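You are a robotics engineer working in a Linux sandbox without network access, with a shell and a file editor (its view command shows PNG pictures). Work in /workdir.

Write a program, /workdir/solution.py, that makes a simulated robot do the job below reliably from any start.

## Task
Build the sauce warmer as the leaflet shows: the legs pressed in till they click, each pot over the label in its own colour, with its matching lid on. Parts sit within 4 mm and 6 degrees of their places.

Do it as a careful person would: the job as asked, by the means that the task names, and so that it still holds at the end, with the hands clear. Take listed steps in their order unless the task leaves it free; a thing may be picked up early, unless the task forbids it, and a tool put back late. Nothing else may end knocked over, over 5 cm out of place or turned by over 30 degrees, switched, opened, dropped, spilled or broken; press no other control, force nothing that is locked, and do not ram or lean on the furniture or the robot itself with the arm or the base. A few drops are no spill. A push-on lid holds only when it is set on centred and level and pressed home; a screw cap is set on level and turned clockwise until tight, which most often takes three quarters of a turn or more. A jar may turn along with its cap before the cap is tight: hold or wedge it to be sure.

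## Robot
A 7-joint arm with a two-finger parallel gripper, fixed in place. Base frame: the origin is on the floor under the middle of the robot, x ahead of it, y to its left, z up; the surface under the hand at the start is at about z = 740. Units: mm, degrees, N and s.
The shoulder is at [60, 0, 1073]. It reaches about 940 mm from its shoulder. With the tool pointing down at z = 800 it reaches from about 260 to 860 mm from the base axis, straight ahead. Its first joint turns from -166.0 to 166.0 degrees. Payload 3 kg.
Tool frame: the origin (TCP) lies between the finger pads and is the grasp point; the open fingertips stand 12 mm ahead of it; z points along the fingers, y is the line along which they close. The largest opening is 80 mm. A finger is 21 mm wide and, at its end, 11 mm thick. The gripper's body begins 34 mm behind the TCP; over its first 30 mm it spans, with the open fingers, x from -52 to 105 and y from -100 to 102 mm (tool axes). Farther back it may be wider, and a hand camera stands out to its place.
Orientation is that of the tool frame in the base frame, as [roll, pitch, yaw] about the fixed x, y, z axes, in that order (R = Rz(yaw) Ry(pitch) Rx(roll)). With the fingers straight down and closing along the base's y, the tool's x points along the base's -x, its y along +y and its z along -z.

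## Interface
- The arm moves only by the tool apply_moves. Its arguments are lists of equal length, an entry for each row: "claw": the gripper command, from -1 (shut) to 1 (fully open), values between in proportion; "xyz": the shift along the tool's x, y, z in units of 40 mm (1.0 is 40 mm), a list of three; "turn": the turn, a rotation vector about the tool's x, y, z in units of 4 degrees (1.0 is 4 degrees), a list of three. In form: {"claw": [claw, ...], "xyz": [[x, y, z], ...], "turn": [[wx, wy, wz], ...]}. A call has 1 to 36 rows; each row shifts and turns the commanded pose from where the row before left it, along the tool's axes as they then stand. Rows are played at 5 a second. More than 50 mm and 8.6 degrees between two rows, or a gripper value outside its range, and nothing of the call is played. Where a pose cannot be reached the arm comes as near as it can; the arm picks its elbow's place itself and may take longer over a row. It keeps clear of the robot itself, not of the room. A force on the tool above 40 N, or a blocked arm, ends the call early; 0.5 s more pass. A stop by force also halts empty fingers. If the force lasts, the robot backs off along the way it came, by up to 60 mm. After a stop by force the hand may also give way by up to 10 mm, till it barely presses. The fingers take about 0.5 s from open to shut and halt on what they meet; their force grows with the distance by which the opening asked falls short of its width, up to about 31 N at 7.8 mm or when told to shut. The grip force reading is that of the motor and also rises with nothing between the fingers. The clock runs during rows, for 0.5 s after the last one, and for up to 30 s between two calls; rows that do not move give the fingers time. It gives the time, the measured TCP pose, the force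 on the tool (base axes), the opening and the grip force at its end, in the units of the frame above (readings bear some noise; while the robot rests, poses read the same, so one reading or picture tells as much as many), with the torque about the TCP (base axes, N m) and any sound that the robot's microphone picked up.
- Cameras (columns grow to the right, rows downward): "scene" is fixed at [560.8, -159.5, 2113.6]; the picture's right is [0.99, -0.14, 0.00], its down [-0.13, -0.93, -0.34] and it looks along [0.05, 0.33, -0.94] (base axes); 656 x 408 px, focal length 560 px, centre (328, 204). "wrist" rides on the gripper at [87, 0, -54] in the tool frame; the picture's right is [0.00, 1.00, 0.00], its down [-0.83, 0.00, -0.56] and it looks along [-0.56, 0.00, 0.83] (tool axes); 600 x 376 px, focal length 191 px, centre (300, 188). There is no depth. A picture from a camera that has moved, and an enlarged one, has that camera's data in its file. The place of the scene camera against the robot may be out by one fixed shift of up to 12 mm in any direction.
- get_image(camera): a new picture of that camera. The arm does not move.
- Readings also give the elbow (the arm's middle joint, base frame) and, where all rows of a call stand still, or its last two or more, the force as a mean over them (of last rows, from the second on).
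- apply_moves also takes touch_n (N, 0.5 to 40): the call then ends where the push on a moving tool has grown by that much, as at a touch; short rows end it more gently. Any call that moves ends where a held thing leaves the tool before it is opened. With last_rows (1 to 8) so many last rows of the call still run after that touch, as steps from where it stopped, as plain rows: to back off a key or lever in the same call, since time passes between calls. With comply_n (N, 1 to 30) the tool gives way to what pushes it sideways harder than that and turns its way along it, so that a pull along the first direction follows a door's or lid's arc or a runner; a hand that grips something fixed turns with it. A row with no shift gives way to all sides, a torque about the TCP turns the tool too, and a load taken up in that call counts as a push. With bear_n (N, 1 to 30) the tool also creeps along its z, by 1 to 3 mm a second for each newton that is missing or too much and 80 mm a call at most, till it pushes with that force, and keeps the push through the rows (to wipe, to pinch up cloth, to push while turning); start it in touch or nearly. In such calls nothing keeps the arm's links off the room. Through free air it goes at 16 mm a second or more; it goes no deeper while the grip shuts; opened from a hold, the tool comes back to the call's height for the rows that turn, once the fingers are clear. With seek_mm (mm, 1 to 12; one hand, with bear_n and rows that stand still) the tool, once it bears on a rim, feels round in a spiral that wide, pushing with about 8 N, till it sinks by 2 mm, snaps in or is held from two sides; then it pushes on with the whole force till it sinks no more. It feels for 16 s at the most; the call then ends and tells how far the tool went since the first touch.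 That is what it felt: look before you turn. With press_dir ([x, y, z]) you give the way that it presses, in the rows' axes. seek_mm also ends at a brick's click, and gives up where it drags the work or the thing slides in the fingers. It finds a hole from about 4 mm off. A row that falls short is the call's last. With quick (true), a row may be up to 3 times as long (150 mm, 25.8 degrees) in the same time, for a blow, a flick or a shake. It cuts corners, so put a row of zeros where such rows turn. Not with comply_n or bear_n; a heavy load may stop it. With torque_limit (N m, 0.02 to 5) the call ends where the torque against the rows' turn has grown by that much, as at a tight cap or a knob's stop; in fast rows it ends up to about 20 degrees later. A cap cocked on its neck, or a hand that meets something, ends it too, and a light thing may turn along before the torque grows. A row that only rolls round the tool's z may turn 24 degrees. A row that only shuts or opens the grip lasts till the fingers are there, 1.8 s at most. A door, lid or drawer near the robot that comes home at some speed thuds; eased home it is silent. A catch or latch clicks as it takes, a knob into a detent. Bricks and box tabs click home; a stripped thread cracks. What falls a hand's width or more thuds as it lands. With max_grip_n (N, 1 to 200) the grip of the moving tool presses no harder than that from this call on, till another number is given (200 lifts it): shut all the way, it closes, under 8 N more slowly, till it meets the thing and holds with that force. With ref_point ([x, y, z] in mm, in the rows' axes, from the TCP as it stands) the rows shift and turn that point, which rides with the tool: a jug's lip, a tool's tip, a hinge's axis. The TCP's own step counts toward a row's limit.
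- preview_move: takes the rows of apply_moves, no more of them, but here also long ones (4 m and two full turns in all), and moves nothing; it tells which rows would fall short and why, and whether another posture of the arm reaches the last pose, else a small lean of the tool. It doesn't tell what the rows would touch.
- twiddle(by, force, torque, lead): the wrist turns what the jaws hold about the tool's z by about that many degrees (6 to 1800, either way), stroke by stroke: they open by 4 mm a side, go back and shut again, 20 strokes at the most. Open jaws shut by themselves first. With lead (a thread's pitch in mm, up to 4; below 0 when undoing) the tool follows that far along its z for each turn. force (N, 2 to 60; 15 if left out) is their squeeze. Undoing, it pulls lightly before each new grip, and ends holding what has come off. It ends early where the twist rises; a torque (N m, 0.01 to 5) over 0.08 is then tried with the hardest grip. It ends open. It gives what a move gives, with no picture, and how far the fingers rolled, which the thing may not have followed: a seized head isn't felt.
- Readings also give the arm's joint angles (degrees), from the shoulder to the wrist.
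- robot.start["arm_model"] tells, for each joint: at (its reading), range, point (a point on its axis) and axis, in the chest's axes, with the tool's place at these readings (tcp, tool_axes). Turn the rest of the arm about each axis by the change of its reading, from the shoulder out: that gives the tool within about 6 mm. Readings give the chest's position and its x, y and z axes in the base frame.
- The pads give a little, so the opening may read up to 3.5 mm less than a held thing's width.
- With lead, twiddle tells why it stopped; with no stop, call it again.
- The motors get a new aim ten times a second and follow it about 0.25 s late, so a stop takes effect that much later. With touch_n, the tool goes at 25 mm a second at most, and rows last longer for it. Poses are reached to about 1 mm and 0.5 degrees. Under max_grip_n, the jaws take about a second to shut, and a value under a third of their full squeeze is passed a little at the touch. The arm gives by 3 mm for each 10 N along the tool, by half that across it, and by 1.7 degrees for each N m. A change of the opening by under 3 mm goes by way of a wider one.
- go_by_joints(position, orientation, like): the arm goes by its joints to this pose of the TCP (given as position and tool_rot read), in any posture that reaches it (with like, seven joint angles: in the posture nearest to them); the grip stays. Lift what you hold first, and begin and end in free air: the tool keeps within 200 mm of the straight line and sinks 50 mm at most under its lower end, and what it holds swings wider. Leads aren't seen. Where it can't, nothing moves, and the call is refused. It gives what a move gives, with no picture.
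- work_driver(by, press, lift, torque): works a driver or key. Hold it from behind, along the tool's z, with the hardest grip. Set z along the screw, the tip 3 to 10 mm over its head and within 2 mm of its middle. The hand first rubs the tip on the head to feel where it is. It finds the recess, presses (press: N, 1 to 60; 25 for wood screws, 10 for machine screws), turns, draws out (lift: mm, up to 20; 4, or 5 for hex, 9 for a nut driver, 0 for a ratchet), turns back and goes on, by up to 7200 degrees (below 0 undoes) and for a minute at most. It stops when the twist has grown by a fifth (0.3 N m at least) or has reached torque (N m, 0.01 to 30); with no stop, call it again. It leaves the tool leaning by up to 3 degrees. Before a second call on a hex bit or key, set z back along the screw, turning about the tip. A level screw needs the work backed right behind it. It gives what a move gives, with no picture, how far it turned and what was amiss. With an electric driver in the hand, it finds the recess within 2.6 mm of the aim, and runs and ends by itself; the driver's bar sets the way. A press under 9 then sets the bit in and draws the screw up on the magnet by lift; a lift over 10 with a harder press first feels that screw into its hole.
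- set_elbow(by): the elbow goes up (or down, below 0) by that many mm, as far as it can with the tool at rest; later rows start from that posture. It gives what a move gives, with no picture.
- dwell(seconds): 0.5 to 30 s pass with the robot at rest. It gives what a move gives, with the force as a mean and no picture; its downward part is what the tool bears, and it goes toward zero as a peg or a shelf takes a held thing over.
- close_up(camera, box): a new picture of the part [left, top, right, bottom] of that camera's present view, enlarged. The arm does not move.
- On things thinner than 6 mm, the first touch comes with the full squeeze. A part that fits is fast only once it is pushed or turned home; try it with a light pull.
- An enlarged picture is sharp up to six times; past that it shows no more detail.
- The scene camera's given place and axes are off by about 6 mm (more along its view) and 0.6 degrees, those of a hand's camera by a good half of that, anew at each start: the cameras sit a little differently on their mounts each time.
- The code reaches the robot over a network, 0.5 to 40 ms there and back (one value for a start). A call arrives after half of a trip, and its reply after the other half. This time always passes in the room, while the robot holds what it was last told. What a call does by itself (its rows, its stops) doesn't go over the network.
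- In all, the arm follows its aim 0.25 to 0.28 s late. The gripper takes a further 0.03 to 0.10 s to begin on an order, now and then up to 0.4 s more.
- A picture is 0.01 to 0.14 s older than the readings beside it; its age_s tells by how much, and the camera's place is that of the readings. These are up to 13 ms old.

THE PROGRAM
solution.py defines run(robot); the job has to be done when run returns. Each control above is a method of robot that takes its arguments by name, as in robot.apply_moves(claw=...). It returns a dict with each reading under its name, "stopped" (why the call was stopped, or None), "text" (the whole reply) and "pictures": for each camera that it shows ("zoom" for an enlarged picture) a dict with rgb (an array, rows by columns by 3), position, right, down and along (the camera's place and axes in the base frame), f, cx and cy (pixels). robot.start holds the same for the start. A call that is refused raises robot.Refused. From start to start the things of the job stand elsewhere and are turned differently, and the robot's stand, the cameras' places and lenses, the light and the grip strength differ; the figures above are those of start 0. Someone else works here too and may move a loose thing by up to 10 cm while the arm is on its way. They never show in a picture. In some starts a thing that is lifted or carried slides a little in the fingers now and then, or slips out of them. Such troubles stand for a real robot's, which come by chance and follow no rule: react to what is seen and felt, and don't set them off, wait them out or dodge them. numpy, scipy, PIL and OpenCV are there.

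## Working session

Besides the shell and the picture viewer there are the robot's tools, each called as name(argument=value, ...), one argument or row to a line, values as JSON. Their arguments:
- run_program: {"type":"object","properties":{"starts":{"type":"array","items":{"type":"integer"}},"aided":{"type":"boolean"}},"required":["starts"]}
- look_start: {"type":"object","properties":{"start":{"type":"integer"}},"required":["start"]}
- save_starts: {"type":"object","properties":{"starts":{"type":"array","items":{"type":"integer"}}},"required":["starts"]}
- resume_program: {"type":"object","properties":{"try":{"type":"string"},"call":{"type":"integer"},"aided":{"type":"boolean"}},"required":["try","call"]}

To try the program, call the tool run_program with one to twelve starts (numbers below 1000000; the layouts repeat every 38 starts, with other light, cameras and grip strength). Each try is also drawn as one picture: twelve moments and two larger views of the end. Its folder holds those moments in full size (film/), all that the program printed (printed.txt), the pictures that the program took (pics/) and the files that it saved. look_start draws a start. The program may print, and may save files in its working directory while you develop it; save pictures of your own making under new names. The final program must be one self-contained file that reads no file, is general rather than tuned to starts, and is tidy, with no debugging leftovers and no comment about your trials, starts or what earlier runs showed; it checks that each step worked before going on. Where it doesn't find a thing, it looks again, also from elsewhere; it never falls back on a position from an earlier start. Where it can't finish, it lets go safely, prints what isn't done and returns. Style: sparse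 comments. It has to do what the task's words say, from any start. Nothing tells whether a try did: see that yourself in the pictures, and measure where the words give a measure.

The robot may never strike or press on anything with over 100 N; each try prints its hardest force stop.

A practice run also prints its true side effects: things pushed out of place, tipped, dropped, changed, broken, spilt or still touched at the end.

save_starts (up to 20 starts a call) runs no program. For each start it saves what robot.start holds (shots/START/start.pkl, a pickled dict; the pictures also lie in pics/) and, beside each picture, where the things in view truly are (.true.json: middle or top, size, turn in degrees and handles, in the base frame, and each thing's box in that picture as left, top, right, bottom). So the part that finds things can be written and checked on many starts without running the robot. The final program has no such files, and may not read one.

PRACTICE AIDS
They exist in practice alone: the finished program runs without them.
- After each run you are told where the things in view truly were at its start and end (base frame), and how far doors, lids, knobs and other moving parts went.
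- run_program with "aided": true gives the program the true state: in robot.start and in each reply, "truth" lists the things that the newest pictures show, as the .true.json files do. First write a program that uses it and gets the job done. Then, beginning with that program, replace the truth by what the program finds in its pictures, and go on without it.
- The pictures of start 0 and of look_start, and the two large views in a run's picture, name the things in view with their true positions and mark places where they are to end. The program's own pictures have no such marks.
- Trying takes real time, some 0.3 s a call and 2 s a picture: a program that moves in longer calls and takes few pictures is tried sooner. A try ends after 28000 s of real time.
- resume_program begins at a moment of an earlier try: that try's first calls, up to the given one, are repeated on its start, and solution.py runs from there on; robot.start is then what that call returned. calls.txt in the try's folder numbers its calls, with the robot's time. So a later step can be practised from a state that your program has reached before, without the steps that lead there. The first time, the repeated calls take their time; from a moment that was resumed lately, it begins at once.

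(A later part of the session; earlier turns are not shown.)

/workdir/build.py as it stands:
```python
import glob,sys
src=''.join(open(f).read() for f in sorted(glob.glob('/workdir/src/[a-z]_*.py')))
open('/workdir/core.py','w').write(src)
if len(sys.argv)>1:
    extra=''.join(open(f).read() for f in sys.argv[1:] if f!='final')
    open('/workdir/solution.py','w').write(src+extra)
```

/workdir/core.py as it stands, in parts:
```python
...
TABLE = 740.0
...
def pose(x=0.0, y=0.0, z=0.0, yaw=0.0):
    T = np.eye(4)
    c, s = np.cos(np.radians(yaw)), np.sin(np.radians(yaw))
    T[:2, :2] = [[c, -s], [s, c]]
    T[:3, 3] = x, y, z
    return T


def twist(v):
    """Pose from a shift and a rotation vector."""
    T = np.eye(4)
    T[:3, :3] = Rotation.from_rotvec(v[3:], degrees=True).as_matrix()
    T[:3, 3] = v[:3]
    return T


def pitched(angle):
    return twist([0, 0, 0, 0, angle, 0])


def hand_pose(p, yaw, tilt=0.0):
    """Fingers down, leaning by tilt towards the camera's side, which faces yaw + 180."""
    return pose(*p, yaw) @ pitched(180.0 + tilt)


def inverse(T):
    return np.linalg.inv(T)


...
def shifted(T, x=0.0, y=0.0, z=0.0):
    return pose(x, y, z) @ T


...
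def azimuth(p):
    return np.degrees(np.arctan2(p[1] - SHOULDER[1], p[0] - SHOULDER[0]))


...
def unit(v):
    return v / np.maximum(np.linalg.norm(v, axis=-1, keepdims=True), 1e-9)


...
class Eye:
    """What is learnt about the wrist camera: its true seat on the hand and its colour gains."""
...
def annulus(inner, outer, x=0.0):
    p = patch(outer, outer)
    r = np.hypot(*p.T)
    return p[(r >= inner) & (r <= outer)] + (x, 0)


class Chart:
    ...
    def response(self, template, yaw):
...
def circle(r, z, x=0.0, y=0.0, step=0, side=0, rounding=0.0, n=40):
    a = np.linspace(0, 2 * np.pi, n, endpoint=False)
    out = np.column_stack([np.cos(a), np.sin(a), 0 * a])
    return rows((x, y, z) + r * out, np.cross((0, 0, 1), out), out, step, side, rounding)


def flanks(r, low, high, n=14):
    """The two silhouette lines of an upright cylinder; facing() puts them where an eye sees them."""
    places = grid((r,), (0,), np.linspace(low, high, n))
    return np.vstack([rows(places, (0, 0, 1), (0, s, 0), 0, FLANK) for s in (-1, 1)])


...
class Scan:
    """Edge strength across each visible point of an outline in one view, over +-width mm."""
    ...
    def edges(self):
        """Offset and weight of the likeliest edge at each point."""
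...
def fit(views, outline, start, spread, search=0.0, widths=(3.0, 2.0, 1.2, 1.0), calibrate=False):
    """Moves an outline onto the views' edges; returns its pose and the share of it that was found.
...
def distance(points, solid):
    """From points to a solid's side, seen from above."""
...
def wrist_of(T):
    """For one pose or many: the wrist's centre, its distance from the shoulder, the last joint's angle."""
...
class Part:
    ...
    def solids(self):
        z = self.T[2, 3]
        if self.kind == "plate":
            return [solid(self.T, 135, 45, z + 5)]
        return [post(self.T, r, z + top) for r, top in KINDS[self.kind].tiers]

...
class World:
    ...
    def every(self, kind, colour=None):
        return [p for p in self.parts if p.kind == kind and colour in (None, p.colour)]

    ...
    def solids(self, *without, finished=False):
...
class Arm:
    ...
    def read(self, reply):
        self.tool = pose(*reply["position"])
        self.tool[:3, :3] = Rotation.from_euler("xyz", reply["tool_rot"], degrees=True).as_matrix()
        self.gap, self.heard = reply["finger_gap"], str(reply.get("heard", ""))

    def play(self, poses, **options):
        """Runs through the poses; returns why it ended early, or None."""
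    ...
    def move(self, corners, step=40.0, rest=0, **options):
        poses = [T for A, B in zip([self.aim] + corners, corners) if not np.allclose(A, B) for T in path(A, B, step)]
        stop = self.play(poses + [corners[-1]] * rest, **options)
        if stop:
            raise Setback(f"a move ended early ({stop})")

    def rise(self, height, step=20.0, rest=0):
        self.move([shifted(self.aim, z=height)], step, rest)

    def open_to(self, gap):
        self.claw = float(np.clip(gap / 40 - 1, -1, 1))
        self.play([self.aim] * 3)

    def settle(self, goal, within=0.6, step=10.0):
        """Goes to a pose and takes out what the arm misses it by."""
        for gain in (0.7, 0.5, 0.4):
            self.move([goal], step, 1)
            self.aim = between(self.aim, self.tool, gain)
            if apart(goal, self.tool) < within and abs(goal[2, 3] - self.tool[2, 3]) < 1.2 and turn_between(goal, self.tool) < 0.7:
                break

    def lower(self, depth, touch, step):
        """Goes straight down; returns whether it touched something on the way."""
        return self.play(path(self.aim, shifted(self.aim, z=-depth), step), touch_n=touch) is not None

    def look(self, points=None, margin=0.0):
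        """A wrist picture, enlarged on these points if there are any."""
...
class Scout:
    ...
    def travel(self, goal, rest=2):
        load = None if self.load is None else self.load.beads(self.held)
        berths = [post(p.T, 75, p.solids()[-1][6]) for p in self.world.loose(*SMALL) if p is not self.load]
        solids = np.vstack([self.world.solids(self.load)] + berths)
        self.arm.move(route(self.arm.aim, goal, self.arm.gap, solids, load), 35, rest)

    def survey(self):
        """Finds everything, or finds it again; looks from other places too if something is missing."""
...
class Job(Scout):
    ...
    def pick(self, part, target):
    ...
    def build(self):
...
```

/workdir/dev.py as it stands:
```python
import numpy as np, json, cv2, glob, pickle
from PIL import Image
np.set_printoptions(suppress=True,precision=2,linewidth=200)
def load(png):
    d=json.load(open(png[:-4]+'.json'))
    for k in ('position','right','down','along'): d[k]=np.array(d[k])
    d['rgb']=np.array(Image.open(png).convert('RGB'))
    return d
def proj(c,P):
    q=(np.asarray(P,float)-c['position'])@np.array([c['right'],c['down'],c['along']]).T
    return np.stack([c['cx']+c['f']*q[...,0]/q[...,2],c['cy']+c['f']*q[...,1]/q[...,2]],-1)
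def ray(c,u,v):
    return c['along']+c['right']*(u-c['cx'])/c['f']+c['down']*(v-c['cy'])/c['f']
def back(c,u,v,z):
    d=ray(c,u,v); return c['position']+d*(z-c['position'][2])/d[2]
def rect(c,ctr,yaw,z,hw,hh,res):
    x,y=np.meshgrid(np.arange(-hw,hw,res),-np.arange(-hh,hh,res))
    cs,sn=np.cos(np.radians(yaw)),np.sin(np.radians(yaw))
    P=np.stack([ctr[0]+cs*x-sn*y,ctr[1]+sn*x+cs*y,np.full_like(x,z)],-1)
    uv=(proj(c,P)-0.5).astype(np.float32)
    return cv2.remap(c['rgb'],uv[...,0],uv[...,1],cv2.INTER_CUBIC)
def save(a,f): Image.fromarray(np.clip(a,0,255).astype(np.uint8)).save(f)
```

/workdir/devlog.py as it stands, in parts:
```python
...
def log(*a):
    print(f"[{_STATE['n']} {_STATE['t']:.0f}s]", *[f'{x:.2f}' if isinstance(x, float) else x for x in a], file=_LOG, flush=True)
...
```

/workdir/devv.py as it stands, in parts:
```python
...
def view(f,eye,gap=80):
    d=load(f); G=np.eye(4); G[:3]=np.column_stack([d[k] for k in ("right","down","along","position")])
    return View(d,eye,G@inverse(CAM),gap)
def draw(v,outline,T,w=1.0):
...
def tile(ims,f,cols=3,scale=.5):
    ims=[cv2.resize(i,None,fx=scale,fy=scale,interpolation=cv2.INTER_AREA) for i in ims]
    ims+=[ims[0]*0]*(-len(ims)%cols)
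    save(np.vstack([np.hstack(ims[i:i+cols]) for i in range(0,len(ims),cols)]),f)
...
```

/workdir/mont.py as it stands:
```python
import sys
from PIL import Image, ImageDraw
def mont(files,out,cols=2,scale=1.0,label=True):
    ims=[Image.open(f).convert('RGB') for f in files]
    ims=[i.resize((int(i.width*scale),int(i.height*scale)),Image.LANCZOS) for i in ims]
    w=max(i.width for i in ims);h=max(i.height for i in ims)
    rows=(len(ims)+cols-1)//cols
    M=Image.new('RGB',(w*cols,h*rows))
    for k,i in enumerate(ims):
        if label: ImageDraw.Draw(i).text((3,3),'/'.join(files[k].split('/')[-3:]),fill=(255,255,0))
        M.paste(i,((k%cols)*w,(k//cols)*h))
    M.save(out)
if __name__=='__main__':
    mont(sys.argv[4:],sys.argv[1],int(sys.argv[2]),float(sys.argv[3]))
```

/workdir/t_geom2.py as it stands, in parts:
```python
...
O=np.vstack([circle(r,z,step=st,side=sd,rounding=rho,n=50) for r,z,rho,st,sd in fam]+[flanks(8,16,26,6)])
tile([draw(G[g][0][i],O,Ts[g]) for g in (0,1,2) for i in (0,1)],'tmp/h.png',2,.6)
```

run_program(
  starts=[37],
  aided=true,
)

```text
start 37: the program crashed; ended at 61 s after 32 calls; force stops 0; side effects: none; picture: runs/021_start37/film.png
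truly, at the start (base frame, mm): slate base middle [404.0, 410.0, 751.0], turned -46.0 degrees; warmer plate middle [155.0, 677.0, 758.0], turned 46.0 degrees; tealight middle [647.0, 343.0, 752.0], turned 26.0 degrees; red sauce pot middle [701.0, 183.0, 769.0], turned -36.0 degrees; red pot lid middle [552.0, 437.0, 755.0], turned 95.0 degrees; tealight middle [394.0, 584.0, 748.0], turned 168.0 degrees; black sauce pot middle [811.0, 350.0, 765.0], turned -119.0 degrees; black pot lid middle [566.0, 148.0, 759.0], turned 135.0 degrees; tealight middle [798.0, 152.0, 748.0], turned -35.0 degrees; pink sauce pot middle [333.0, 251.0, 765.0], turned -150.0 degrees; pink pot lid middle [634.0, 235.0, 759.0], turned 31.0 degrees; warmer leg middle [173.0, 536.0, 800.0], turned 136.0 degrees; warmer leg middle [214.0, 580.0, 800.0], turned 136.0 degrees; warmer leg middle [255.0, 623.0, 800.0], turned 136.0 degrees; warmer leg middle [297.0, 667.0, 800.0], turned 136.0 degrees; green leg tray middle [180.0, 653.0, 753.0], turned -44.0 degrees
truly, at the end (base frame, mm): slate base middle [404.0, 410.0, 751.0], turned -46.0 degrees; warmer plate middle [155.0, 677.0, 758.0], turned 46.0 degrees; tealight middle [647.0, 343.0, 752.0], turned 26.0 degrees; red sauce pot middle [701.0, 183.0, 769.0], turned -36.0 degrees; red pot lid middle [552.0, 437.0, 755.0], turned 95.0 degrees; tealight middle [394.0, 584.0, 748.0], turned 168.0 degrees; black sauce pot middle [811.0, 350.0, 765.0], turned -119.0 degrees; black pot lid middle [566.0, 148.0, 759.0], turned 135.0 degrees; tealight middle [798.0, 152.0, 748.0], turned -35.0 degrees; pink sauce pot middle [333.0, 251.0, 765.0], turned -150.0 degrees; pink pot lid middle [634.0, 235.0, 759.0], turned 31.0 degrees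; warmer leg middle [173.0, 536.0, 800.0], turned 136.0 degrees; warmer leg middle [214.0, 580.0, 800.0], turned 136.0 degrees; warmer leg middle [255.0, 623.0, 800.0], turned 136.0 degrees; warmer leg middle [375.0, 399.0, 768.0], turned -166.0 degrees; green pot tray middle [643.0, 212.0, 747.0], turned -45.0 degrees
Traceback (most recent call last):
  File "solution.py", line 1338, in run
    _run2(robot)
    ~~~~~^^^^^^^
  File "solution.py", line 1321, in run
    _run(_Spy(robot))
    ~~~~^^^^^^^^^^^^^
  File "solution.py", line 1348, in _lay
    j.travel(shifted(goal,z=30)); a.move([goal],10,2)
    ~~~~~~~~^^^^^^^^^^^^^^^^^^^^
  File "solution.py", line 881, in travel
    self.arm.move(route(self.arm.aim, goal, self.arm.gap, solids, load), 35, rest)
    ~~~~~~~~~~~~~^^^^^^^^^^^^^^^^^^^^^^^^^^^^^^^^^^^^^^^^^^^^^^^^^^^^^^^^^^^^^^^^^
  File "solution.py", line 820, in move
    raise Setback(f"a move ended early ({stop})")
<run_path>.Setback: a move ended early (stopped in row 14: the held thing left the tool; the commanded pose is now the measured one)
```

```bash
cd /workdir && tail -8 runs/021_start37/log.txt | cut -c1-200; cat > t_path.py <<'E'
from t_arm import *
import sys
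d,n0=sys.argv[1],int(sys.argv[2])
C=pickle.load(open(f'runs/{d}/calls.pkl','rb'))
prev=None
for n,name,kw,r in C:
    T=pose(*r['position']); T[:3,:3]=Rotation.from_euler('xyz',r['tool_rot'],degrees=True).as_matrix()
    if n0-3<=n<=n0: print(n,name,r['t'],r['position'],r['finger_gap'],r['grip_force'],r['ft_force'],r.get('heard'),r['stopped'])
    if n==n0:
        A=prev.copy()
        for i,(x,t) in enumerate(zip(kw['xyz'],kw['turn'])):
            A=A@twist(np.r_[np.array(x)*40,np.array(t)*4]); print('  row',i+1,A[:3,3])
    prev=T
E
python3 t_path.py 021_start37 32; python3 t_path.py 020_start96 121
```

```text
[24 38s] grip leg 0.08 tilt -0.00 [621.34 -10.74] 28 [ 0.  0. 78.]
[26 51s] pin leg 0.88 [296.34 667.55 748.  ] [ 1.58 -0.44] 46.38
[29 54s] pin leg 0.91 [296.24 666.88 748.  ] [-0.11 -0.68] 46.38
[30 56s] at grip [ 0.43  0.48 -0.2 ] gap 11.60
[31 57s] spot [415.83 232.95 740.  ]
[32 61s]    TRUTH warmer leg [375.0, 399.0, 768.0] yaw -166.00 tilt 90 was [214.0, 580.0, 800.0] tcp [407.8 293.7 883.7]
[32 61s]    STOP stopped in row 14: the held thing left the tool; the commanded pose is now the measured one
[32 61s] endTraceback (most recent call last):
  File "/workdir/t_path.py", line 7, in <module>
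    T=pose(*r['position']); T[:3,:3]=Rotation.from_euler('xyz',r['tool_rot'],degrees=True).as_matrix()
            ~^^^^^^^^^^^^
KeyError: 'position'
Traceback (most recent call last):
  File "/workdir/t_path.py", line 7, in <module>
    T=pose(*r['position']); T[:3,:3]=Rotation.from_euler('xyz',r['tool_rot'],degrees=True).as_matrix()
            ~^^^^^^^^^^^^
KeyError: 'position'
```

```bash
cd /workdir && sed -i "s/^for n,name,kw,r in C:/for n,name,kw,r in C:\n    if 'position' not in r: continue/" t_path.py && python3 t_path.py 021_start37 32; python3 t_path.py 020_start96 121; grep -h -B2 "left the tool" runs/0*/log.txt | cut -c1-170
```

```text
30 apply_moves 55.7 [295.8, 667.2, 826.2] 11.6 36.8 [1.1, -0.2, 0.6] None None
31 apply_moves 57.1 [296.1, 667.1, 860.5] 11.6 37.2 [-0.4, 0.7, -1.6] None None
32 apply_moves 61.0 [407.8, 293.7, 883.7] 0.1 27.0 [-0.2, -0.9, -0.3] None stopped in row 14: the held thing left the tool; the commanded pose is now the measured one
  row 1 [296.1 667.1 883.5]
  row 2 [305.9 634.1 883.5]
  row 3 [315.7 601.2 883.5]
  row 4 [325.5 568.2 883.5]
  row 5 [335.3 535.2 883.5]
  row 6 [345.1 502.3 883.4]
  row 7 [354.9 469.3 883.4]
  row 8 [364.7 436.3 883.4]
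  row 9 [374.5 403.4 883.4]
  row 10 [384.3 370.4 883.4]
  row 11 [394.1 337.4 883.4]
  row 12 [403.9 304.5 883.4]
  row 13 [413.7 271.5 883.4]
  row 14 [423.5 238.5 883.4]
  row 15 [433.3 205.6 883.4]
  row 16 [433.3 205.6 863.4]
  row 17 [433.3 205.6 843.4]
  row 18 [433.3 205.6 843.4]
  row 19 [433.3 205.6 843.4]
119 apply_moves 190.3 [221.9, 662.3, 827.0] 11.3 33.6 [0.0, 0.1, 1.0] None None
120 apply_moves 191.7 [220.7, 661.9, 862.1] 11.3 34.0 [-1.0, -0.3, -0.6] None None
121 apply_moves 194.4 [303.1, 602.8, 948.7] 0.0 25.5 [2.1, -2.1, 1.5] None stopped in row 8: the held thing left the tool; the commanded pose is now the measured one
  row 1 [220.7 661.9 890.4]
  row 2 [220.7 661.9 918.8]
  row 3 [220.7 661.9 947.1]
  row 4 [248.5 642.3 947.1]
  row 5 [276.4 622.7 947.1]
  row 6 [304.2 603.1 947.1]
  row 7 [332.  583.5 947.1]
  row 8 [359.8 563.9 947.1]
  row 9 [387.7 544.3 947.1]
  row 10 [415.5 524.7 947.1]
  row 11 [443.3 505.1 947.1]
  row 12 [471.1 485.5 947.2]
  row 13 [498.9 465.9 947.2]
  row 14 [526.8 446.3 947.2]
  row 15 [526.8 446.3 919.5]
  row 16 [526.8 446.3 891.8]
  row 17 [526.8 446.2 864.2]
  row 18 [526.8 446.2 864.2]
  row 19 [526.8 446.2 864.2]
[180 248s] at grip [-0.82  1.43 -0.4 ]
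[181 249s] gap 56.00
[182 251s]    STOP stopped in row 4: the held thing left the tool; the commanded pose is now the measured one
--
[260 402s] at grip [ 0.07 -0.19  0.  ] gap 15.20
[262 406s]    TRUTH black pot lid [369.0, 372.0, 755.0] yaw -99.00 tilt 0 was [388.0, 344.0, 755.0] tcp [419.3 427.8 903.9]
[262 406s]    STOP stopped in row 8: the held thing left the tool; the commanded pose is now the measured one
[262 406s] SETBACK a move ended early (stopped in row 8: the held thing left the tool; the commanded pose is now the measured one)
--
[121 194s]    TRUTH warmer leg [216.0, 722.0, 750.0] yaw 146.00 tilt 90 was [265.0, 702.0, 800.0] tcp [303.1 602.8 948.7]
[121 194s]    TRUTH warmer leg [269.0, 704.0, 800.0] yaw 134.00 tilt 7 was [265.0, 702.0, 800.0] tcp [303.1 602.8 948.7]
[121 194s]    STOP stopped in row 8: the held thing left the tool; the commanded pose is now the measured one
[121 194s] SETBACK a move ended early (stopped in row 8: the held thing left the tool; the commanded pose is now the measured one)
--
[31 57s] spot [415.83 232.95 740.  ]
[32 61s]    TRUTH warmer leg [375.0, 399.0, 768.0] yaw -166.00 tilt 90 was [214.0, 580.0, 800.0] tcp [407.8 293.7 883.7]
[32 61s]    STOP stopped in row 14: the held thing left the tool; the commanded pose is now the measured one
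```

```bash
cd /workdir && cat > x_resume.py <<'E'

def _job(robot):
    r=robot.get_image(camera='wrist'); s=robot.get_image(camera='scene')
    st=dict(robot.r.start); st['pictures']=dict(r['pictures'],**s['pictures']); robot.start=st
    return Job(robot)
E
cat > x_see.py <<'E'

def _see(robot):
    j=_job(robot); a=j.arm; a.open_to(60); j.survey()
    c=np.array([375,399,768.])
    for turn in (0,90,170):
        j.travel(hand_pose(c+(0,0,110),azimuth(c)+turn)); a.look(c[None],50)
    log('mount',list(a.eye.mount),list(a.eye.gain))
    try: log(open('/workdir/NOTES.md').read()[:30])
    except Exception as e: log(repr(e))
_run=_see
E
python3 build.py devlog.py x_resume.py x_see.py
```

```text
(no output)
```

resume_program(
  try="021_start37",
  call=32,
  aided=true,
)

```text
start 37: the program ran to its end; ended at 126 s after 34 calls; force stops 0; side effects: none; picture: runs/022_start37/film.png
truly, at the start (base frame, mm): slate base middle [404.0, 410.0, 751.0], turned -46.0 degrees; warmer plate middle [155.0, 677.0, 758.0], turned 46.0 degrees; tealight middle [647.0, 343.0, 752.0], turned 26.0 degrees; red sauce pot middle [701.0, 183.0, 769.0], turned -36.0 degrees; red pot lid middle [552.0, 437.0, 755.0], turned 95.0 degrees; tealight middle [394.0, 584.0, 748.0], turned 168.0 degrees; black sauce pot middle [811.0, 350.0, 765.0], turned -119.0 degrees; black pot lid middle [566.0, 148.0, 759.0], turned 135.0 degrees; tealight middle [798.0, 152.0, 748.0], turned -35.0 degrees; pink sauce pot middle [333.0, 251.0, 765.0], turned -150.0 degrees; pink pot lid middle [634.0, 235.0, 759.0], turned 31.0 degrees; warmer leg middle [173.0, 536.0, 800.0], turned 136.0 degrees; warmer leg middle [214.0, 580.0, 800.0], turned 136.0 degrees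; warmer leg middle [255.0, 623.0, 800.0], turned 136.0 degrees; warmer leg middle [297.0, 667.0, 800.0], turned 136.0 degrees; green leg tray middle [180.0, 653.0, 753.0], turned -44.0 degrees
truly, at the end (base frame, mm): slate base middle [404.0, 410.0, 751.0], turned -46.0 degrees; warmer plate middle [155.0, 677.0, 758.0], turned 46.0 degrees; tealight middle [647.0, 343.0, 752.0], turned 26.0 degrees; red sauce pot middle [701.0, 183.0, 769.0], turned -36.0 degrees; red pot lid middle [552.0, 437.0, 755.0], turned 95.0 degrees; tealight middle [394.0, 584.0, 748.0], turned 168.0 degrees; black sauce pot middle [811.0, 350.0, 765.0], turned -119.0 degrees; black pot lid middle [566.0, 148.0, 759.0], turned 135.0 degrees; tealight middle [798.0, 152.0, 748.0], turned -35.0 degrees; pink sauce pot middle [333.0, 251.0, 765.0], turned -150.0 degrees; pink pot lid middle [634.0, 235.0, 759.0], turned 31.0 degrees; warmer leg middle [173.0, 536.0, 800.0], turned 136.0 degrees; warmer leg middle [214.0, 580.0, 800.0], turned 136.0 degrees; warmer leg middle [255.0, 623.0, 800.0], turned 136.0 degrees; warmer leg middle [379.0, 399.0, 768.0], turned -163.0 degrees; green leg tray middle [180.0, 653.0, 753.0], turned -44.0 degrees
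```

```bash
cd /workdir && grep -v "candidate\|seek" runs/022_start37/log.txt | cut -c1-260; p=runs/022_start37/pics; ls $p/*.png | tail -4; python3 mont.py tmp/m.png 2 1 $(ls $p/*zoom.png | tail -3) $(ls $p/*wrist.png | sed -n 7p)
```

```text
[16 81s] base 0.73 leaflet 0.90
[28 103s] calibrated 0.95 [ 2.74  0.67 -1.89 -0.03  0.26  0.02] [403.78 409.89 762.  ] -45.87
[28 103s] ('red', 'black', 'pink')
[28 103s] tray 0.85 [180.36 652.01] 136.24
[28 103s] tray 0.85 [641.72 211.83] 135.03
[28 103s] plate 0.89
[28 103s] confirm plate 0.96 [154.33 676.85 756.  ] [-0.52 -0.25]
[28 103s] rack 0.74 0.58 [   0.35 -107.68]
[28 103s] legs [0.86 0.73 0.78 0.19]
[34 126s] mount [np.float64(2.7411523141493794), np.float64(0.6711322375375661), np.float64(-1.889146246280215), np.float64(-0.032879673625207904), np.float64(0.25650197407794045), np.float64(0.02205885688596228)] [np.float64(1.0897435897435896), np.float64(1.
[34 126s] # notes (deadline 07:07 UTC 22
[34 126s] end
runs/022_start37/pics/075_zoom.png
runs/022_start37/pics/078_zoom.png
runs/022_start37/pics/080_zoom.png
runs/022_start37/pics/083_zoom.png
```

View /workdir/tmp/m.png

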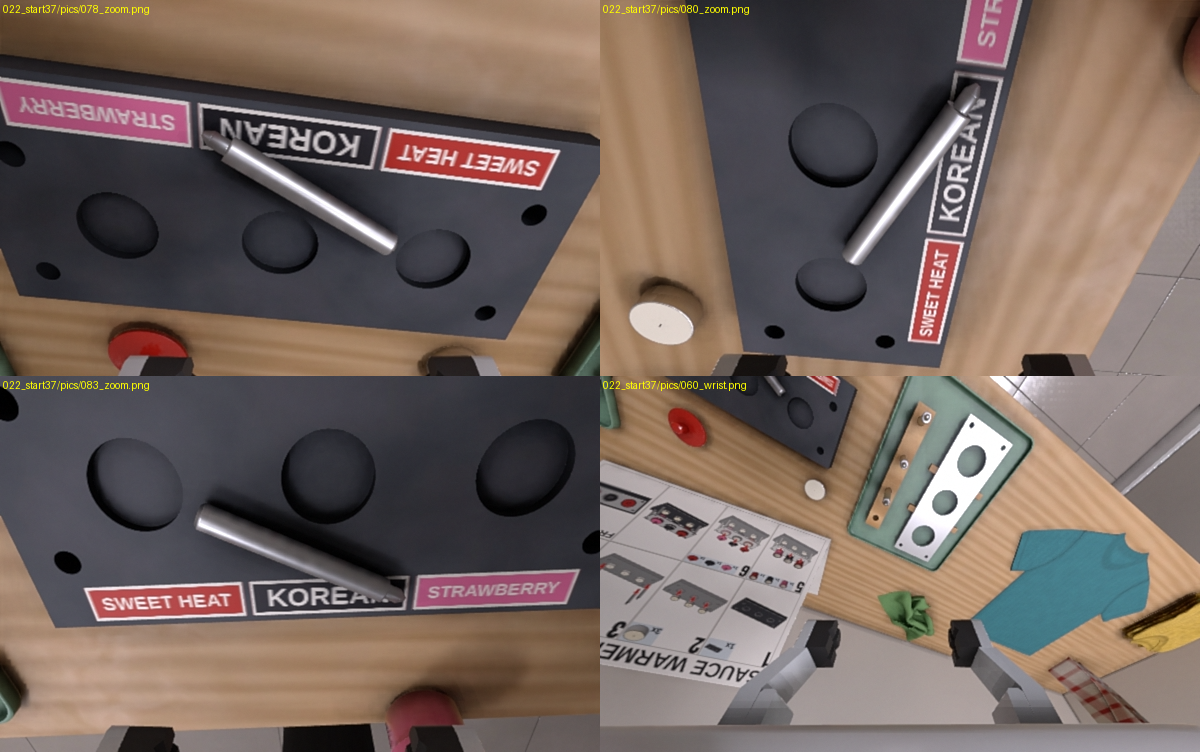

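```bash
cd /workdir && cat > t_lie.py <<'E'
from devv import *
np.set_printoptions(suppress=True,precision=2,linewidth=200)
eye=Eye(); eye.mount=np.array([2.741,.671,-1.889,-.033,.2565,.022]); eye.gain=np.array([1.09,1.05,1.05])
V=[view(f'runs/022_start37/pics/{n}_zoom.png',eye,60) for n in ('078','080','083')]
def outl(rp=3.9,zt=98):
    o=np.vstack([flanks(6,3,89,24),flanks(rp,93.5,zt,5),circle(5.6,0,side=1,n=24),circle(5.8,91.6,side=1,n=24)]); o[:,2]-=52
    return o
best=[]
for yaw in range(0,360,15):
    T0=pose(379,399,768,yaw)@pitched(90)
    T,f=fit(V,outl(),T0,np.array([1,5,6,7,1.5,0]),8); best.append((f,yaw,T))
best.sort(key=lambda b:-b[0])
for f,y,T in best[:5]: print(f,y,T[:3,3],T[:3,2])
T=best[0][2]
for rp in (3.4,3.7,4,4.3):
    o=flanks(rp,93.5,98,8); o[:,2]-=52
    print(rp,[np.median(Scan(v,o,T,1).edges()[0]) for v in V])
tile([draw(v,outl(),T) for v in V]+[draw(V[0],outl(),best[1][2])],'tmp/h.png',2,.5)
E
python3 t_lie.py
```

```text
0.8210800902064894 285 [378.83 397.76 768.39] [ 0.3  -0.95  0.  ]
0.5270332386563646 105 [379.54 394.93 768.87] [-0.28  0.96 -0.01]
0.4938380867820812 120 [381.61 392.22 769.76] [-0.34  0.94 -0.09]
0.38357550449152106 300 [382.93 391.49 766.16] [ 0.35 -0.94 -0.04]
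0.36329804601659216 315 [368.02 398.88 764.37] [ 0.7  -0.72  0.02]
3.4 [np.float64(0.16904133045277867), np.float64(0.2691250548763695), np.float64(0.6074701060935812)]
3.7 [np.float64(-0.07185906183993451), np.float64(-0.01742157402509539), np.float64(0.35217852617769385)]
4 [np.float64(-0.23927102694672295), np.float64(-0.30040484177614807), np.float64(0.0735087048479915)]
4.3 [np.float64(-0.3739887080903917), np.float64(-0.6014167445844611), np.float64(-0.23148956587806316)]
```

View /workdir/tmp/h.png

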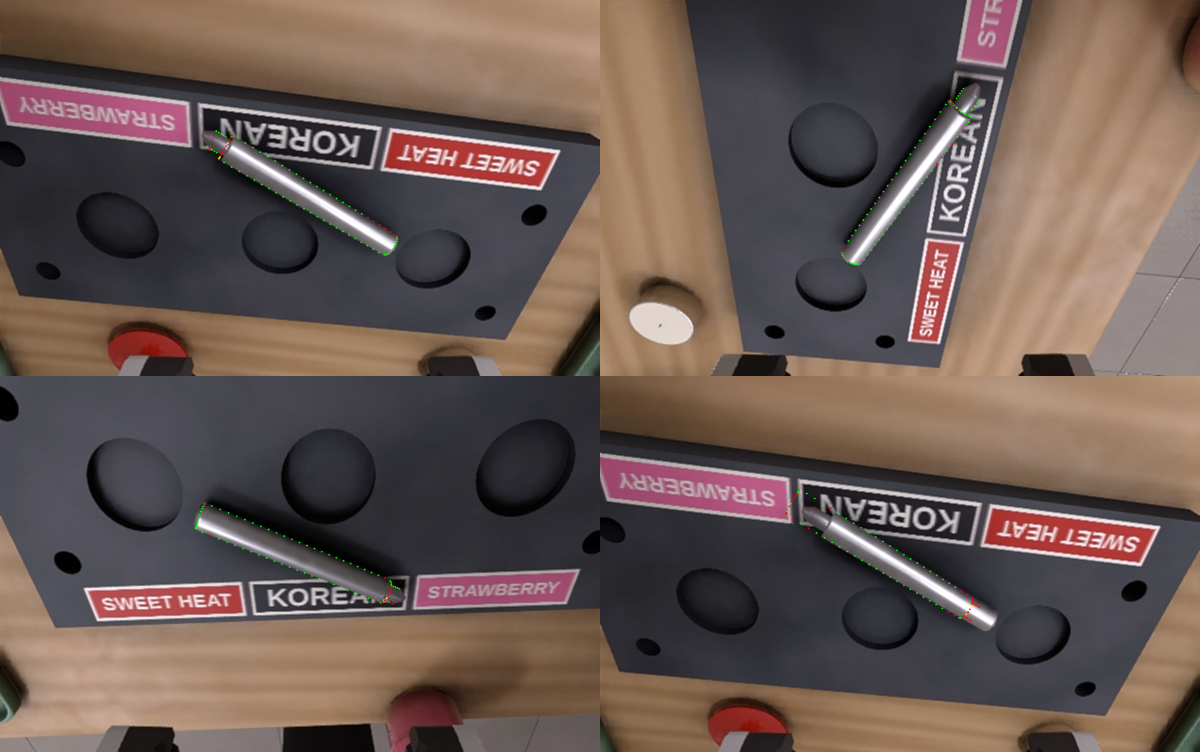

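```bash
cd /workdir
tail -3 runs/022_start37/calls.txt | cut -c1-150
cat > x_piv.py <<'E'

def _piv(robot):
    j=_job(robot); a=j.arm; a.eye.mount=np.array([2.741,.671,-1.889,-.033,.2565,.022])
    def truth(tag):
        r=robot.get_image(camera='wrist')
        t=min((t for t in r['truth'] if 'leg' in t['name'] and 'tray' not in t['name']),key=lambda t:np.linalg.norm(t['centre']-a.tool[:3,3]))
        log(tag,t['centre'],t['tilt'],'tcp',a.tool[:3,3],'gap',a.gap,'grip',_CALLS[-2][3].get('grip_force'),_CALLS[-2][3].get('mean force'))
    ax=unit(np.array([.3,-.953,0])); foot=np.array([378.83,397.76,768.39])-52*ax
    for s,F in TESTS:
        p=foot+s*ax; p[2]=775.5
        G=hand_pose(p,np.degrees(np.arctan2(ax[1],ax[0]))+180)
        a.claw=26/40-1; a.move([shifted(G,z=60)],30,1); a.settle(shifted(G,z=15)); a.lower(15,5,3); truth('down')
        a.claw=-1; a.play([a.aim]*6,max_grip_n=F); truth(f'shut {s} {F}')
        at=lambda th:shifted(G,*((s-4)*((np.cos(np.radians(th))-1)*ax+np.sin(np.radians(th))*np.array([0,0,1]))))
        for rng in ((5,10,15,20),(25,30,35,40,45),(50,55,60,65,70),(75,80,85,90)):
            log(a.play([at(t) for t in rng]+[at(rng[-1])]*2)); truth(f'arc {rng[-1]}')
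        a.rise(15,5,4); truth('up'); a.look(a.tool[None,:3,3]+(0,0,-40),50)
        a.play([a.aim]*5,max_grip_n=200); truth('firm');a.look(a.tool[None,:3,3]+(0,0,-40),50)
TESTS=[(94,1.5)]
_run=_piv
E
python3 build.py devlog.py x_resume.py x_piv.py
```

```text
64 123.4 s close_up
65 126.4 s apply_moves
66 126.4 s close_up
```

resume_program(
  try="022_start37",
  call=66,
  aided=true,
)

```text
start 37: the program ran to its end; ended at 151 s after 23 calls; force stops 0; side effects: wm leg3 on the floor; picture: runs/023_start37/film.png
truly, at the start (base frame, mm): slate base middle [404.0, 410.0, 751.0], turned -46.0 degrees; warmer plate middle [155.0, 677.0, 758.0], turned 46.0 degrees; tealight middle [647.0, 343.0, 752.0], turned 26.0 degrees; red sauce pot middle [701.0, 183.0, 769.0], turned -36.0 degrees; red pot lid middle [552.0, 437.0, 755.0], turned 95.0 degrees; tealight middle [394.0, 584.0, 748.0], turned 168.0 degrees; black sauce pot middle [811.0, 350.0, 765.0], turned -119.0 degrees; black pot lid middle [566.0, 148.0, 759.0], turned 135.0 degrees; tealight middle [798.0, 152.0, 748.0], turned -35.0 degrees; pink sauce pot middle [333.0, 251.0, 765.0], turned -150.0 degrees; pink pot lid middle [634.0, 235.0, 759.0], turned 31.0 degrees; warmer leg middle [173.0, 536.0, 800.0], turned 136.0 degrees; warmer leg middle [214.0, 580.0, 800.0], turned 136.0 degrees; warmer leg middle [255.0, 623.0, 800.0], turned 136.0 degrees; warmer leg middle [297.0, 667.0, 800.0], turned 136.0 degrees; green leg tray middle [180.0, 653.0, 753.0], turned -44.0 degrees
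truly, at the end (base frame, mm): slate base middle [404.0, 410.0, 751.0], turned -46.0 degrees; warmer plate middle [155.0, 677.0, 758.0], turned 46.0 degrees; tealight middle [647.0, 343.0, 752.0], turned 27.0 degrees; red sauce pot middle [701.0, 183.0, 769.0], turned -36.0 degrees; red pot lid middle [552.0, 437.0, 755.0], turned 95.0 degrees; tealight middle [394.0, 584.0, 748.0], turned 168.0 degrees; black sauce pot middle [811.0, 350.0, 765.0], turned -119.0 degrees; black pot lid middle [566.0, 148.0, 759.0], turned 135.0 degrees; tealight middle [798.0, 152.0, 748.0], turned -35.0 degrees; pink sauce pot middle [333.0, 251.0, 765.0], turned -150.0 degrees; pink pot lid middle [634.0, 235.0, 759.0], turned 31.0 degrees; warmer leg middle [173.0, 536.0, 800.0], turned 136.0 degrees; warmer leg middle [214.0, 580.0, 800.0], turned 136.0 degrees; green leg tray middle [180.0, 653.0, 753.0], turned -44.0 degrees; warmer leaflet middle [643.0, 637.0, 873.0], turned -39.0 degrees; green pot tray middle [643.0, 212.0, 747.0], turned -45.0 degrees
```

```bash
cd /workdir && cut -c1-200 $(ls -d runs/* | tail -1)/log.txt
```

```text
[7 136s] down [173.0, 536.0, 800.0] 0 tcp [391.8 358.4 775.2] gap 26.30 grip 0.10 None
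[9 139s] shut 94 1.5 [173.0, 536.0, 800.0] 0 tcp [391.4 358.5 775.2] gap 0.00 grip 17.60 [0.03, -0.09, 0.04]
[10 141s] None
[11 141s] arc 20 [173.0, 536.0, 800.0] 0 tcp [391.1 363.8 806.1] gap 0.00 grip 17.50 [-0.36, -0.13, 0.36]
[12 143s] None
[13 143s] arc 45 [214.0, 580.0, 800.0] 0 tcp [384.2 382.6 838.8] gap 0.00 grip 17.50 [-0.22, 0.17, 0.13]
[14 145s] None
[15 145s] arc 70 [214.0, 580.0, 800.0] 0 tcp [373.5 413.5 860.5] gap 0.00 grip 17.90 [-0.05, 0.16, -0.05]
[16 147s] None
[17 147s] arc 90 [214.0, 580.0, 800.0] 0 tcp [365.5 442.7 865.1] gap 0.00 grip 17.60 [-0.17, 0.33, -0.09]
[19 149s] up [214.0, 580.0, 800.0] 0 tcp [365.4 443.2 879.2] gap 0.00 grip 18.00 [-0.03, -0.22, 0.15]
[22 150s] firm [214.0, 580.0, 800.0] 0 tcp [365.4 443.2 879.2] gap 0.00 grip 17.60 [-0.01, -0.13, -0.12]
[23 150s] end
```

```bash
cd /workdir && ls runs/023_start37 runs/023_start37/film; python3 -c "
import pickle
for d in ('022_start37','023_start37'):
  for n,name,kw,r in pickle.load(open(f'runs/{d}/calls.pkl','rb')):
    l=[(t['centre'],t['yaw'],t['tilt']) for t in r.get('truth') or [] if t['name']=='warmer leg' and t['tilt']>5]
    if name!='apply_moves' and (d=='022_start37' or n<9): print(d,n,r.get('t'),l)
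" | awk 'NR%2==1' ; python3 mont.py tmp/m.png 3 .6 $(ls runs/023_start37/film/*.png | sed -n 4,12p)
```

```text
runs/023_start37:
calls.pkl
calls.txt
film
film.png
fits.pkl
log.txt
pics
printed.txt
solution.py

runs/023_start37/film:
00_57s.png
01_62s.png
02_69s.png
03_79s.png
04_89s.png
05_96s.png
06_102s.png
07_121s.png
08_127s.png
09_136s.png
10_145s.png
11_151s.png
022_start37 1 None [([379.0, 399.0, 768.0], -163.0, 90)]
022_start37 6 None [([379.0, 399.0, 768.0], -163.0, 90)]
022_start37 10 None [([379.0, 399.0, 768.0], -163.0, 90)]
022_start37 14 None [([379.0, 399.0, 768.0], -163.0, 90)]
022_start37 18 None [([379.0, 399.0, 768.0], -163.0, 90)]
022_start37 22 None [([379.0, 399.0, 768.0], -163.0, 90)]
022_start37 26 None [([379.0, 399.0, 768.0], -163.0, 90)]
022_start37 30 None [([379.0, 399.0, 768.0], -163.0, 90)]
022_start37 34 None [([379.0, 399.0, 768.0], -163.0, 90)]
023_start37 2 None []
```

View /workdir/tmp/m.png

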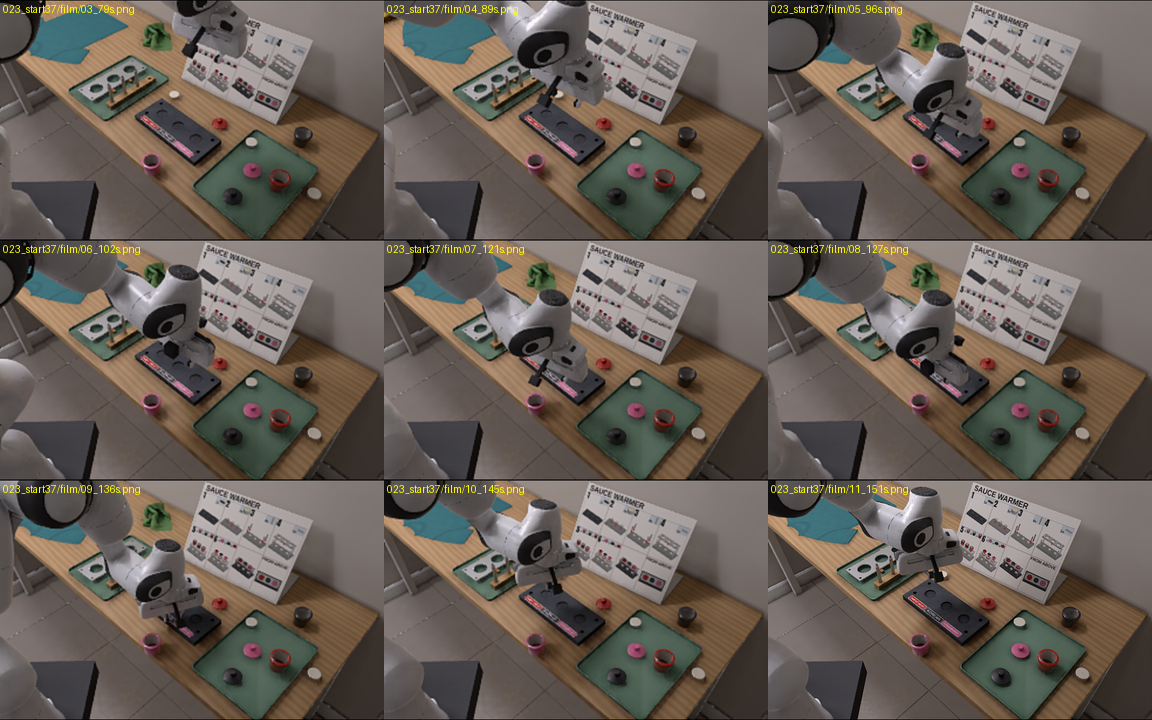

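```bash
cd /workdir
cat > x_piv.py <<'E'

def _outl():
    o=np.vstack([flanks(6,3,89,24),flanks(3.9,93.5,98,5),circle(5.6,0,side=1,n=24),circle(5.8,91.6,side=1,n=24)]); o[:,2]-=52
    return o
def _piv(robot):
    j=Job(robot); j.survey(); w=j.world; a=j.arm
    def truth(tag):
        r=robot.get_image(camera='wrist')
        t=min((t for t in r['truth'] if t['name']=='warmer leg'),key=lambda t:np.linalg.norm(t['centre']-a.tool[:3,3]))
        log(tag,t['centre'],t['tilt'],'tcp',a.tool[:3,3],'gap',a.gap,'grip',_CALLS[-2][3].get('grip_force'),_CALLS[-2][3].get('mean force'))
        return t
    leg=w.every('leg')[0]; j.pick(leg,None)
    spot=max((pose(x,y,740) for x,y in j.chart.xy[::7,::7][j.chart.response([("wood", TABLE, annulus(0, 110), 1.0)], 0)[::7, ::7] > 0.9] if 350<np.hypot(x-60,y)<700),key=lambda T:min(distance(T[:3,3],s) for s in w.solids()))
    log('spot',spot[:3,3])
    goal=spot@pose(0,0,3,azimuth(spot[:3,3])+90)@pose(45)@pitched(-25)@inverse(j.held)
    j.travel(shifted(goal,z=30)); a.move([goal],10,2); j.load=None
    for s,F in TESTS:
        a.open_to(60); a.rise(100,20,3)
        c=np.array(truth('laid')['centre'],float); V=[]
        for turn in (0,70):
            j.travel(hand_pose(c+(0,0,110),azimuth(c)+turn)); V.append(a.look(c[None],55))
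        T,f=max((fit(V,_outl(),pose(*c,yaw)@pitched(90),np.array([1,4,4,7,1.5,0]),5) for yaw in range(0,360,12)),key=lambda r:r[1])
        log('fit',f,T[:3,3],T[:3,2])
        ax=unit(T[:3,2]*(1,1,0)); foot=T[:3,3]-52*ax
        p=foot+s*ax; p[2]=753.3
        G=min((hand_pose(p,np.degrees(np.arctan2(ax[1],ax[0]))+k) for k in (0,180)),key=lambda G:abs(wrist_of(G)[2]+45))
        a.claw=26/40-1; a.move([shifted(G,z=60)],30,1); a.settle(shifted(G,z=15)); a.lower(15,5,3)
        a.claw=-1; a.play([a.aim]*6,max_grip_n=F); truth(f'shut {s} {F}')
        at=lambda th:shifted(G,*((s-4)*((np.cos(np.radians(th))-1)*ax+np.sin(np.radians(th))*np.array([0,0,1]))))
        for rng in ((5,10,15,20,25,30),(35,40,45,50,55,60),(65,70,75,80,85,90)):
            st=a.play([at(t) for t in rng]+[at(rng[-1])]*2); truth(f'arc {rng[-1]} {st}')
        a.rise(8,4,4); truth('up')
        a.play([a.aim]*5,max_grip_n=200); t=truth('firm');a.look(a.tool[None,:3,3]+(0,0,-40),50)
        d=np.array(t['centre'])-a.tool[:3,3]
        a.move([shifted(a.aim,*(spot[:2,3]-t['centre'][:2]),0)],20,1)
        if t['tilt']<15: a.move([shifted(a.aim,z=-10)@pitched(20)],10,1)
        else: a.lower(80,3,5)
TESTS=[(94,1),(90,1),(94,2.5),(84,1)]
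_run=_piv
E
python3 build.py devlog.py x_piv.py
```

```text
(no output)
```

run_program(
  starts=[39],
  aided=true,
)

```text
start 39: the program crashed; ended at 63 s after 33 calls; force stops 0; side effects: wm leg0 is still touched; picture: runs/024_start39/film.png
truly, at the start (base frame, mm): slate base middle [441.0, 442.0, 751.0], turned 147.0 degrees; warmer plate middle [120.0, 661.0, 758.0], turned 49.0 degrees; tealight middle [585.0, 18.0, 752.0], turned 128.0 degrees; red sauce pot middle [755.0, 92.0, 765.0], turned 129.0 degrees; red pot lid middle [604.0, 106.0, 759.0], turned -47.0 degrees; tealight middle [236.0, 416.0, 748.0], turned 75.0 degrees; black sauce pot middle [731.0, 195.0, 769.0], turned 135.0 degrees; black pot lid middle [496.0, 148.0, 759.0], turned -22.0 degrees; tealight middle [354.0, 239.0, 748.0], turned 37.0 degrees; pink sauce pot middle [752.0, 296.0, 765.0], turned -158.0 degrees; pink pot lid middle [371.0, 318.0, 755.0], turned -140.0 degrees; warmer leg middle [143.0, 520.0, 800.0], turned 139.0 degrees; warmer leg middle [183.0, 565.0, 800.0], turned 139.0 degrees; warmer leg middle [223.0, 610.0, 800.0], turned 139.0 degrees; warmer leg middle [262.0, 655.0, 800.0], turned 139.0 degrees; green leg tray middle [147.0, 637.0, 753.0], turned -41.0 degrees
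truly, at the end (base frame, mm): slate base middle [441.0, 442.0, 751.0], turned 147.0 degrees; warmer plate middle [120.0, 661.0, 758.0], turned 49.0 degrees; tealight middle [585.0, 18.0, 752.0], turned 128.0 degrees; red sauce pot middle [755.0, 92.0, 765.0], turned 129.0 degrees; red pot lid middle [604.0, 106.0, 759.0], turned -47.0 degrees; tealight middle [236.0, 416.0, 748.0], turned 75.0 degrees; black sauce pot middle [731.0, 195.0, 769.0], turned 135.0 degrees; black pot lid middle [496.0, 148.0, 759.0], turned -22.0 degrees; tealight middle [354.0, 239.0, 748.0], turned 37.0 degrees; pink sauce pot middle [752.0, 296.0, 765.0], turned -158.0 degrees; pink pot lid middle [371.0, 318.0, 755.0], turned -140.0 degrees; warmer leg middle [144.0, 520.0, 834.0], turned 139.0 degrees; warmer leg middle [183.0, 565.0, 800.0], turned 139.0 degrees; warmer leg middle [223.0, 610.0, 800.0], turned 139.0 degrees; warmer leg middle [262.0, 655.0, 800.0], turned 139.0 degrees; green leg tray middle [147.0, 637.0, 753.0], turned -41.0 degrees
Traceback (most recent call last):
  File "solution.py", line 1338, in run
    _run2(robot)
    ~~~~~^^^^^^^
  File "solution.py", line 1321, in run
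    _run(_Spy(robot))
    ~~~~^^^^^^^^^^^^^
  File "solution.py", line 1353, in _piv
    spot=max((pose(x,y,740) for x,y in j.chart.xy[::7,::7][j.chart.response([("wood", TABLE, annulus(0, 110), 1.0)], 0)[::7, ::7] > 0.9] if 350<np.hypot(x-60,y)<700),key=lambda T:min(distance(T[:3,3],s) for s in w.solids()))
ValueError: max() iterable argument is empty
```

```bash
cd /workdir && sed -n '/spot/,$p' $(ls -d runs/* | tail -1)/log.txt | grep -v TRUTH | cut -c1-170
```

```text
(no output)
```

```bash
cd /workdir && sed -i 's/annulus(0, 110), 1.0)\], 0)\[::7, ::7\] > 0.9\]/annulus(0, 70), 1.0)], 0)[::7, ::7] > 0.8]/' x_piv.py && python3 build.py devlog.py x_piv.py
```

```text
(no output)
```

run_program(
  starts=[39],
  aided=true,
)

```text
start 39: the program crashed; ended at 205 s after 122 calls; force stops 1, the hardest at 54 N; side effects: wm leg0 on the floor; wm leg2 is still touched; picture: runs/025_start39/film.png
truly, at the start (base frame, mm): slate base middle [441.0, 442.0, 751.0], turned 147.0 degrees; warmer plate middle [120.0, 661.0, 758.0], turned 49.0 degrees; tealight middle [585.0, 18.0, 752.0], turned 128.0 degrees; red sauce pot middle [755.0, 92.0, 765.0], turned 129.0 degrees; red pot lid middle [604.0, 106.0, 759.0], turned -47.0 degrees; tealight middle [236.0, 416.0, 748.0], turned 75.0 degrees; black sauce pot middle [731.0, 195.0, 769.0], turned 135.0 degrees; black pot lid middle [496.0, 148.0, 759.0], turned -22.0 degrees; tealight middle [354.0, 239.0, 748.0], turned 37.0 degrees; pink sauce pot middle [752.0, 296.0, 765.0], turned -158.0 degrees; pink pot lid middle [371.0, 318.0, 755.0], turned -140.0 degrees; warmer leg middle [143.0, 520.0, 800.0], turned 139.0 degrees; warmer leg middle [183.0, 565.0, 800.0], turned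 139.0 degrees; warmer leg middle [223.0, 610.0, 800.0], turned 139.0 degrees; warmer leg middle [262.0, 655.0, 800.0], turned 139.0 degrees; green leg tray middle [147.0, 637.0, 753.0], turned -41.0 degrees
truly, at the end (base frame, mm): slate base middle [441.0, 442.0, 751.0], turned 147.0 degrees; warmer plate middle [160.0, 627.0, 758.0], turned 56.0 degrees; tealight middle [585.0, 18.0, 752.0], turned 128.0 degrees; red sauce pot middle [755.0, 92.0, 765.0], turned 129.0 degrees; red pot lid middle [604.0, 106.0, 759.0], turned -47.0 degrees; tealight middle [236.0, 416.0, 748.0], turned 75.0 degrees; black sauce pot middle [731.0, 195.0, 769.0], turned 135.0 degrees; black pot lid middle [496.0, 148.0, 759.0], turned -22.0 degrees; tealight middle [354.0, 239.0, 748.0], turned 37.0 degrees; pink sauce pot middle [752.0, 296.0, 765.0], turned -158.0 degrees; pink pot lid middle [371.0, 318.0, 755.0], turned -140.0 degrees; warmer leg middle [169.0, 604.0, 6.0], turned -117.0 degrees; warmer leg middle [241.0, 539.0, 800.0], turned 146.0 degrees; warmer leg middle [270.0, 591.0, 800.0], turned 143.0 degrees; warmer leg middle [302.0, 641.0, 800.0], turned 146.0 degrees; green leg tray middle [190.0, 607.0, 753.0], turned -34.0 degrees
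Traceback (most recent call last):
  File "solution.py", line 1338, in run
    _run2(robot)
    ~~~~~^^^^^^^
  File "solution.py", line 1321, in run
    _run(_Spy(robot))
    ~~~~^^^^^^^^^^^^^
  File "solution.py", line 1367, in _piv
    a.claw=26/40-1; a.move([shifted(G,z=60)],30,1); a.settle(shifted(G,z=15)); a.lower(15,5,3)
                                                    ~~~~~~~~^^^^^^^^^^^^^^^^^
  File "solution.py", line 832, in settle
    self.move([goal], step, 1)
    ~~~~~~~~~^^^^^^^^^^^^^^^^^
  File "solution.py", line 820, in move
    raise Setback(f"a move ended early ({stop})")
<run_path>.Setback: a move ended early (stopped in row 4: the force on the tool passed its limit at 54 N (the readings are from after the stop); the commanded pose is now the measured one)
```

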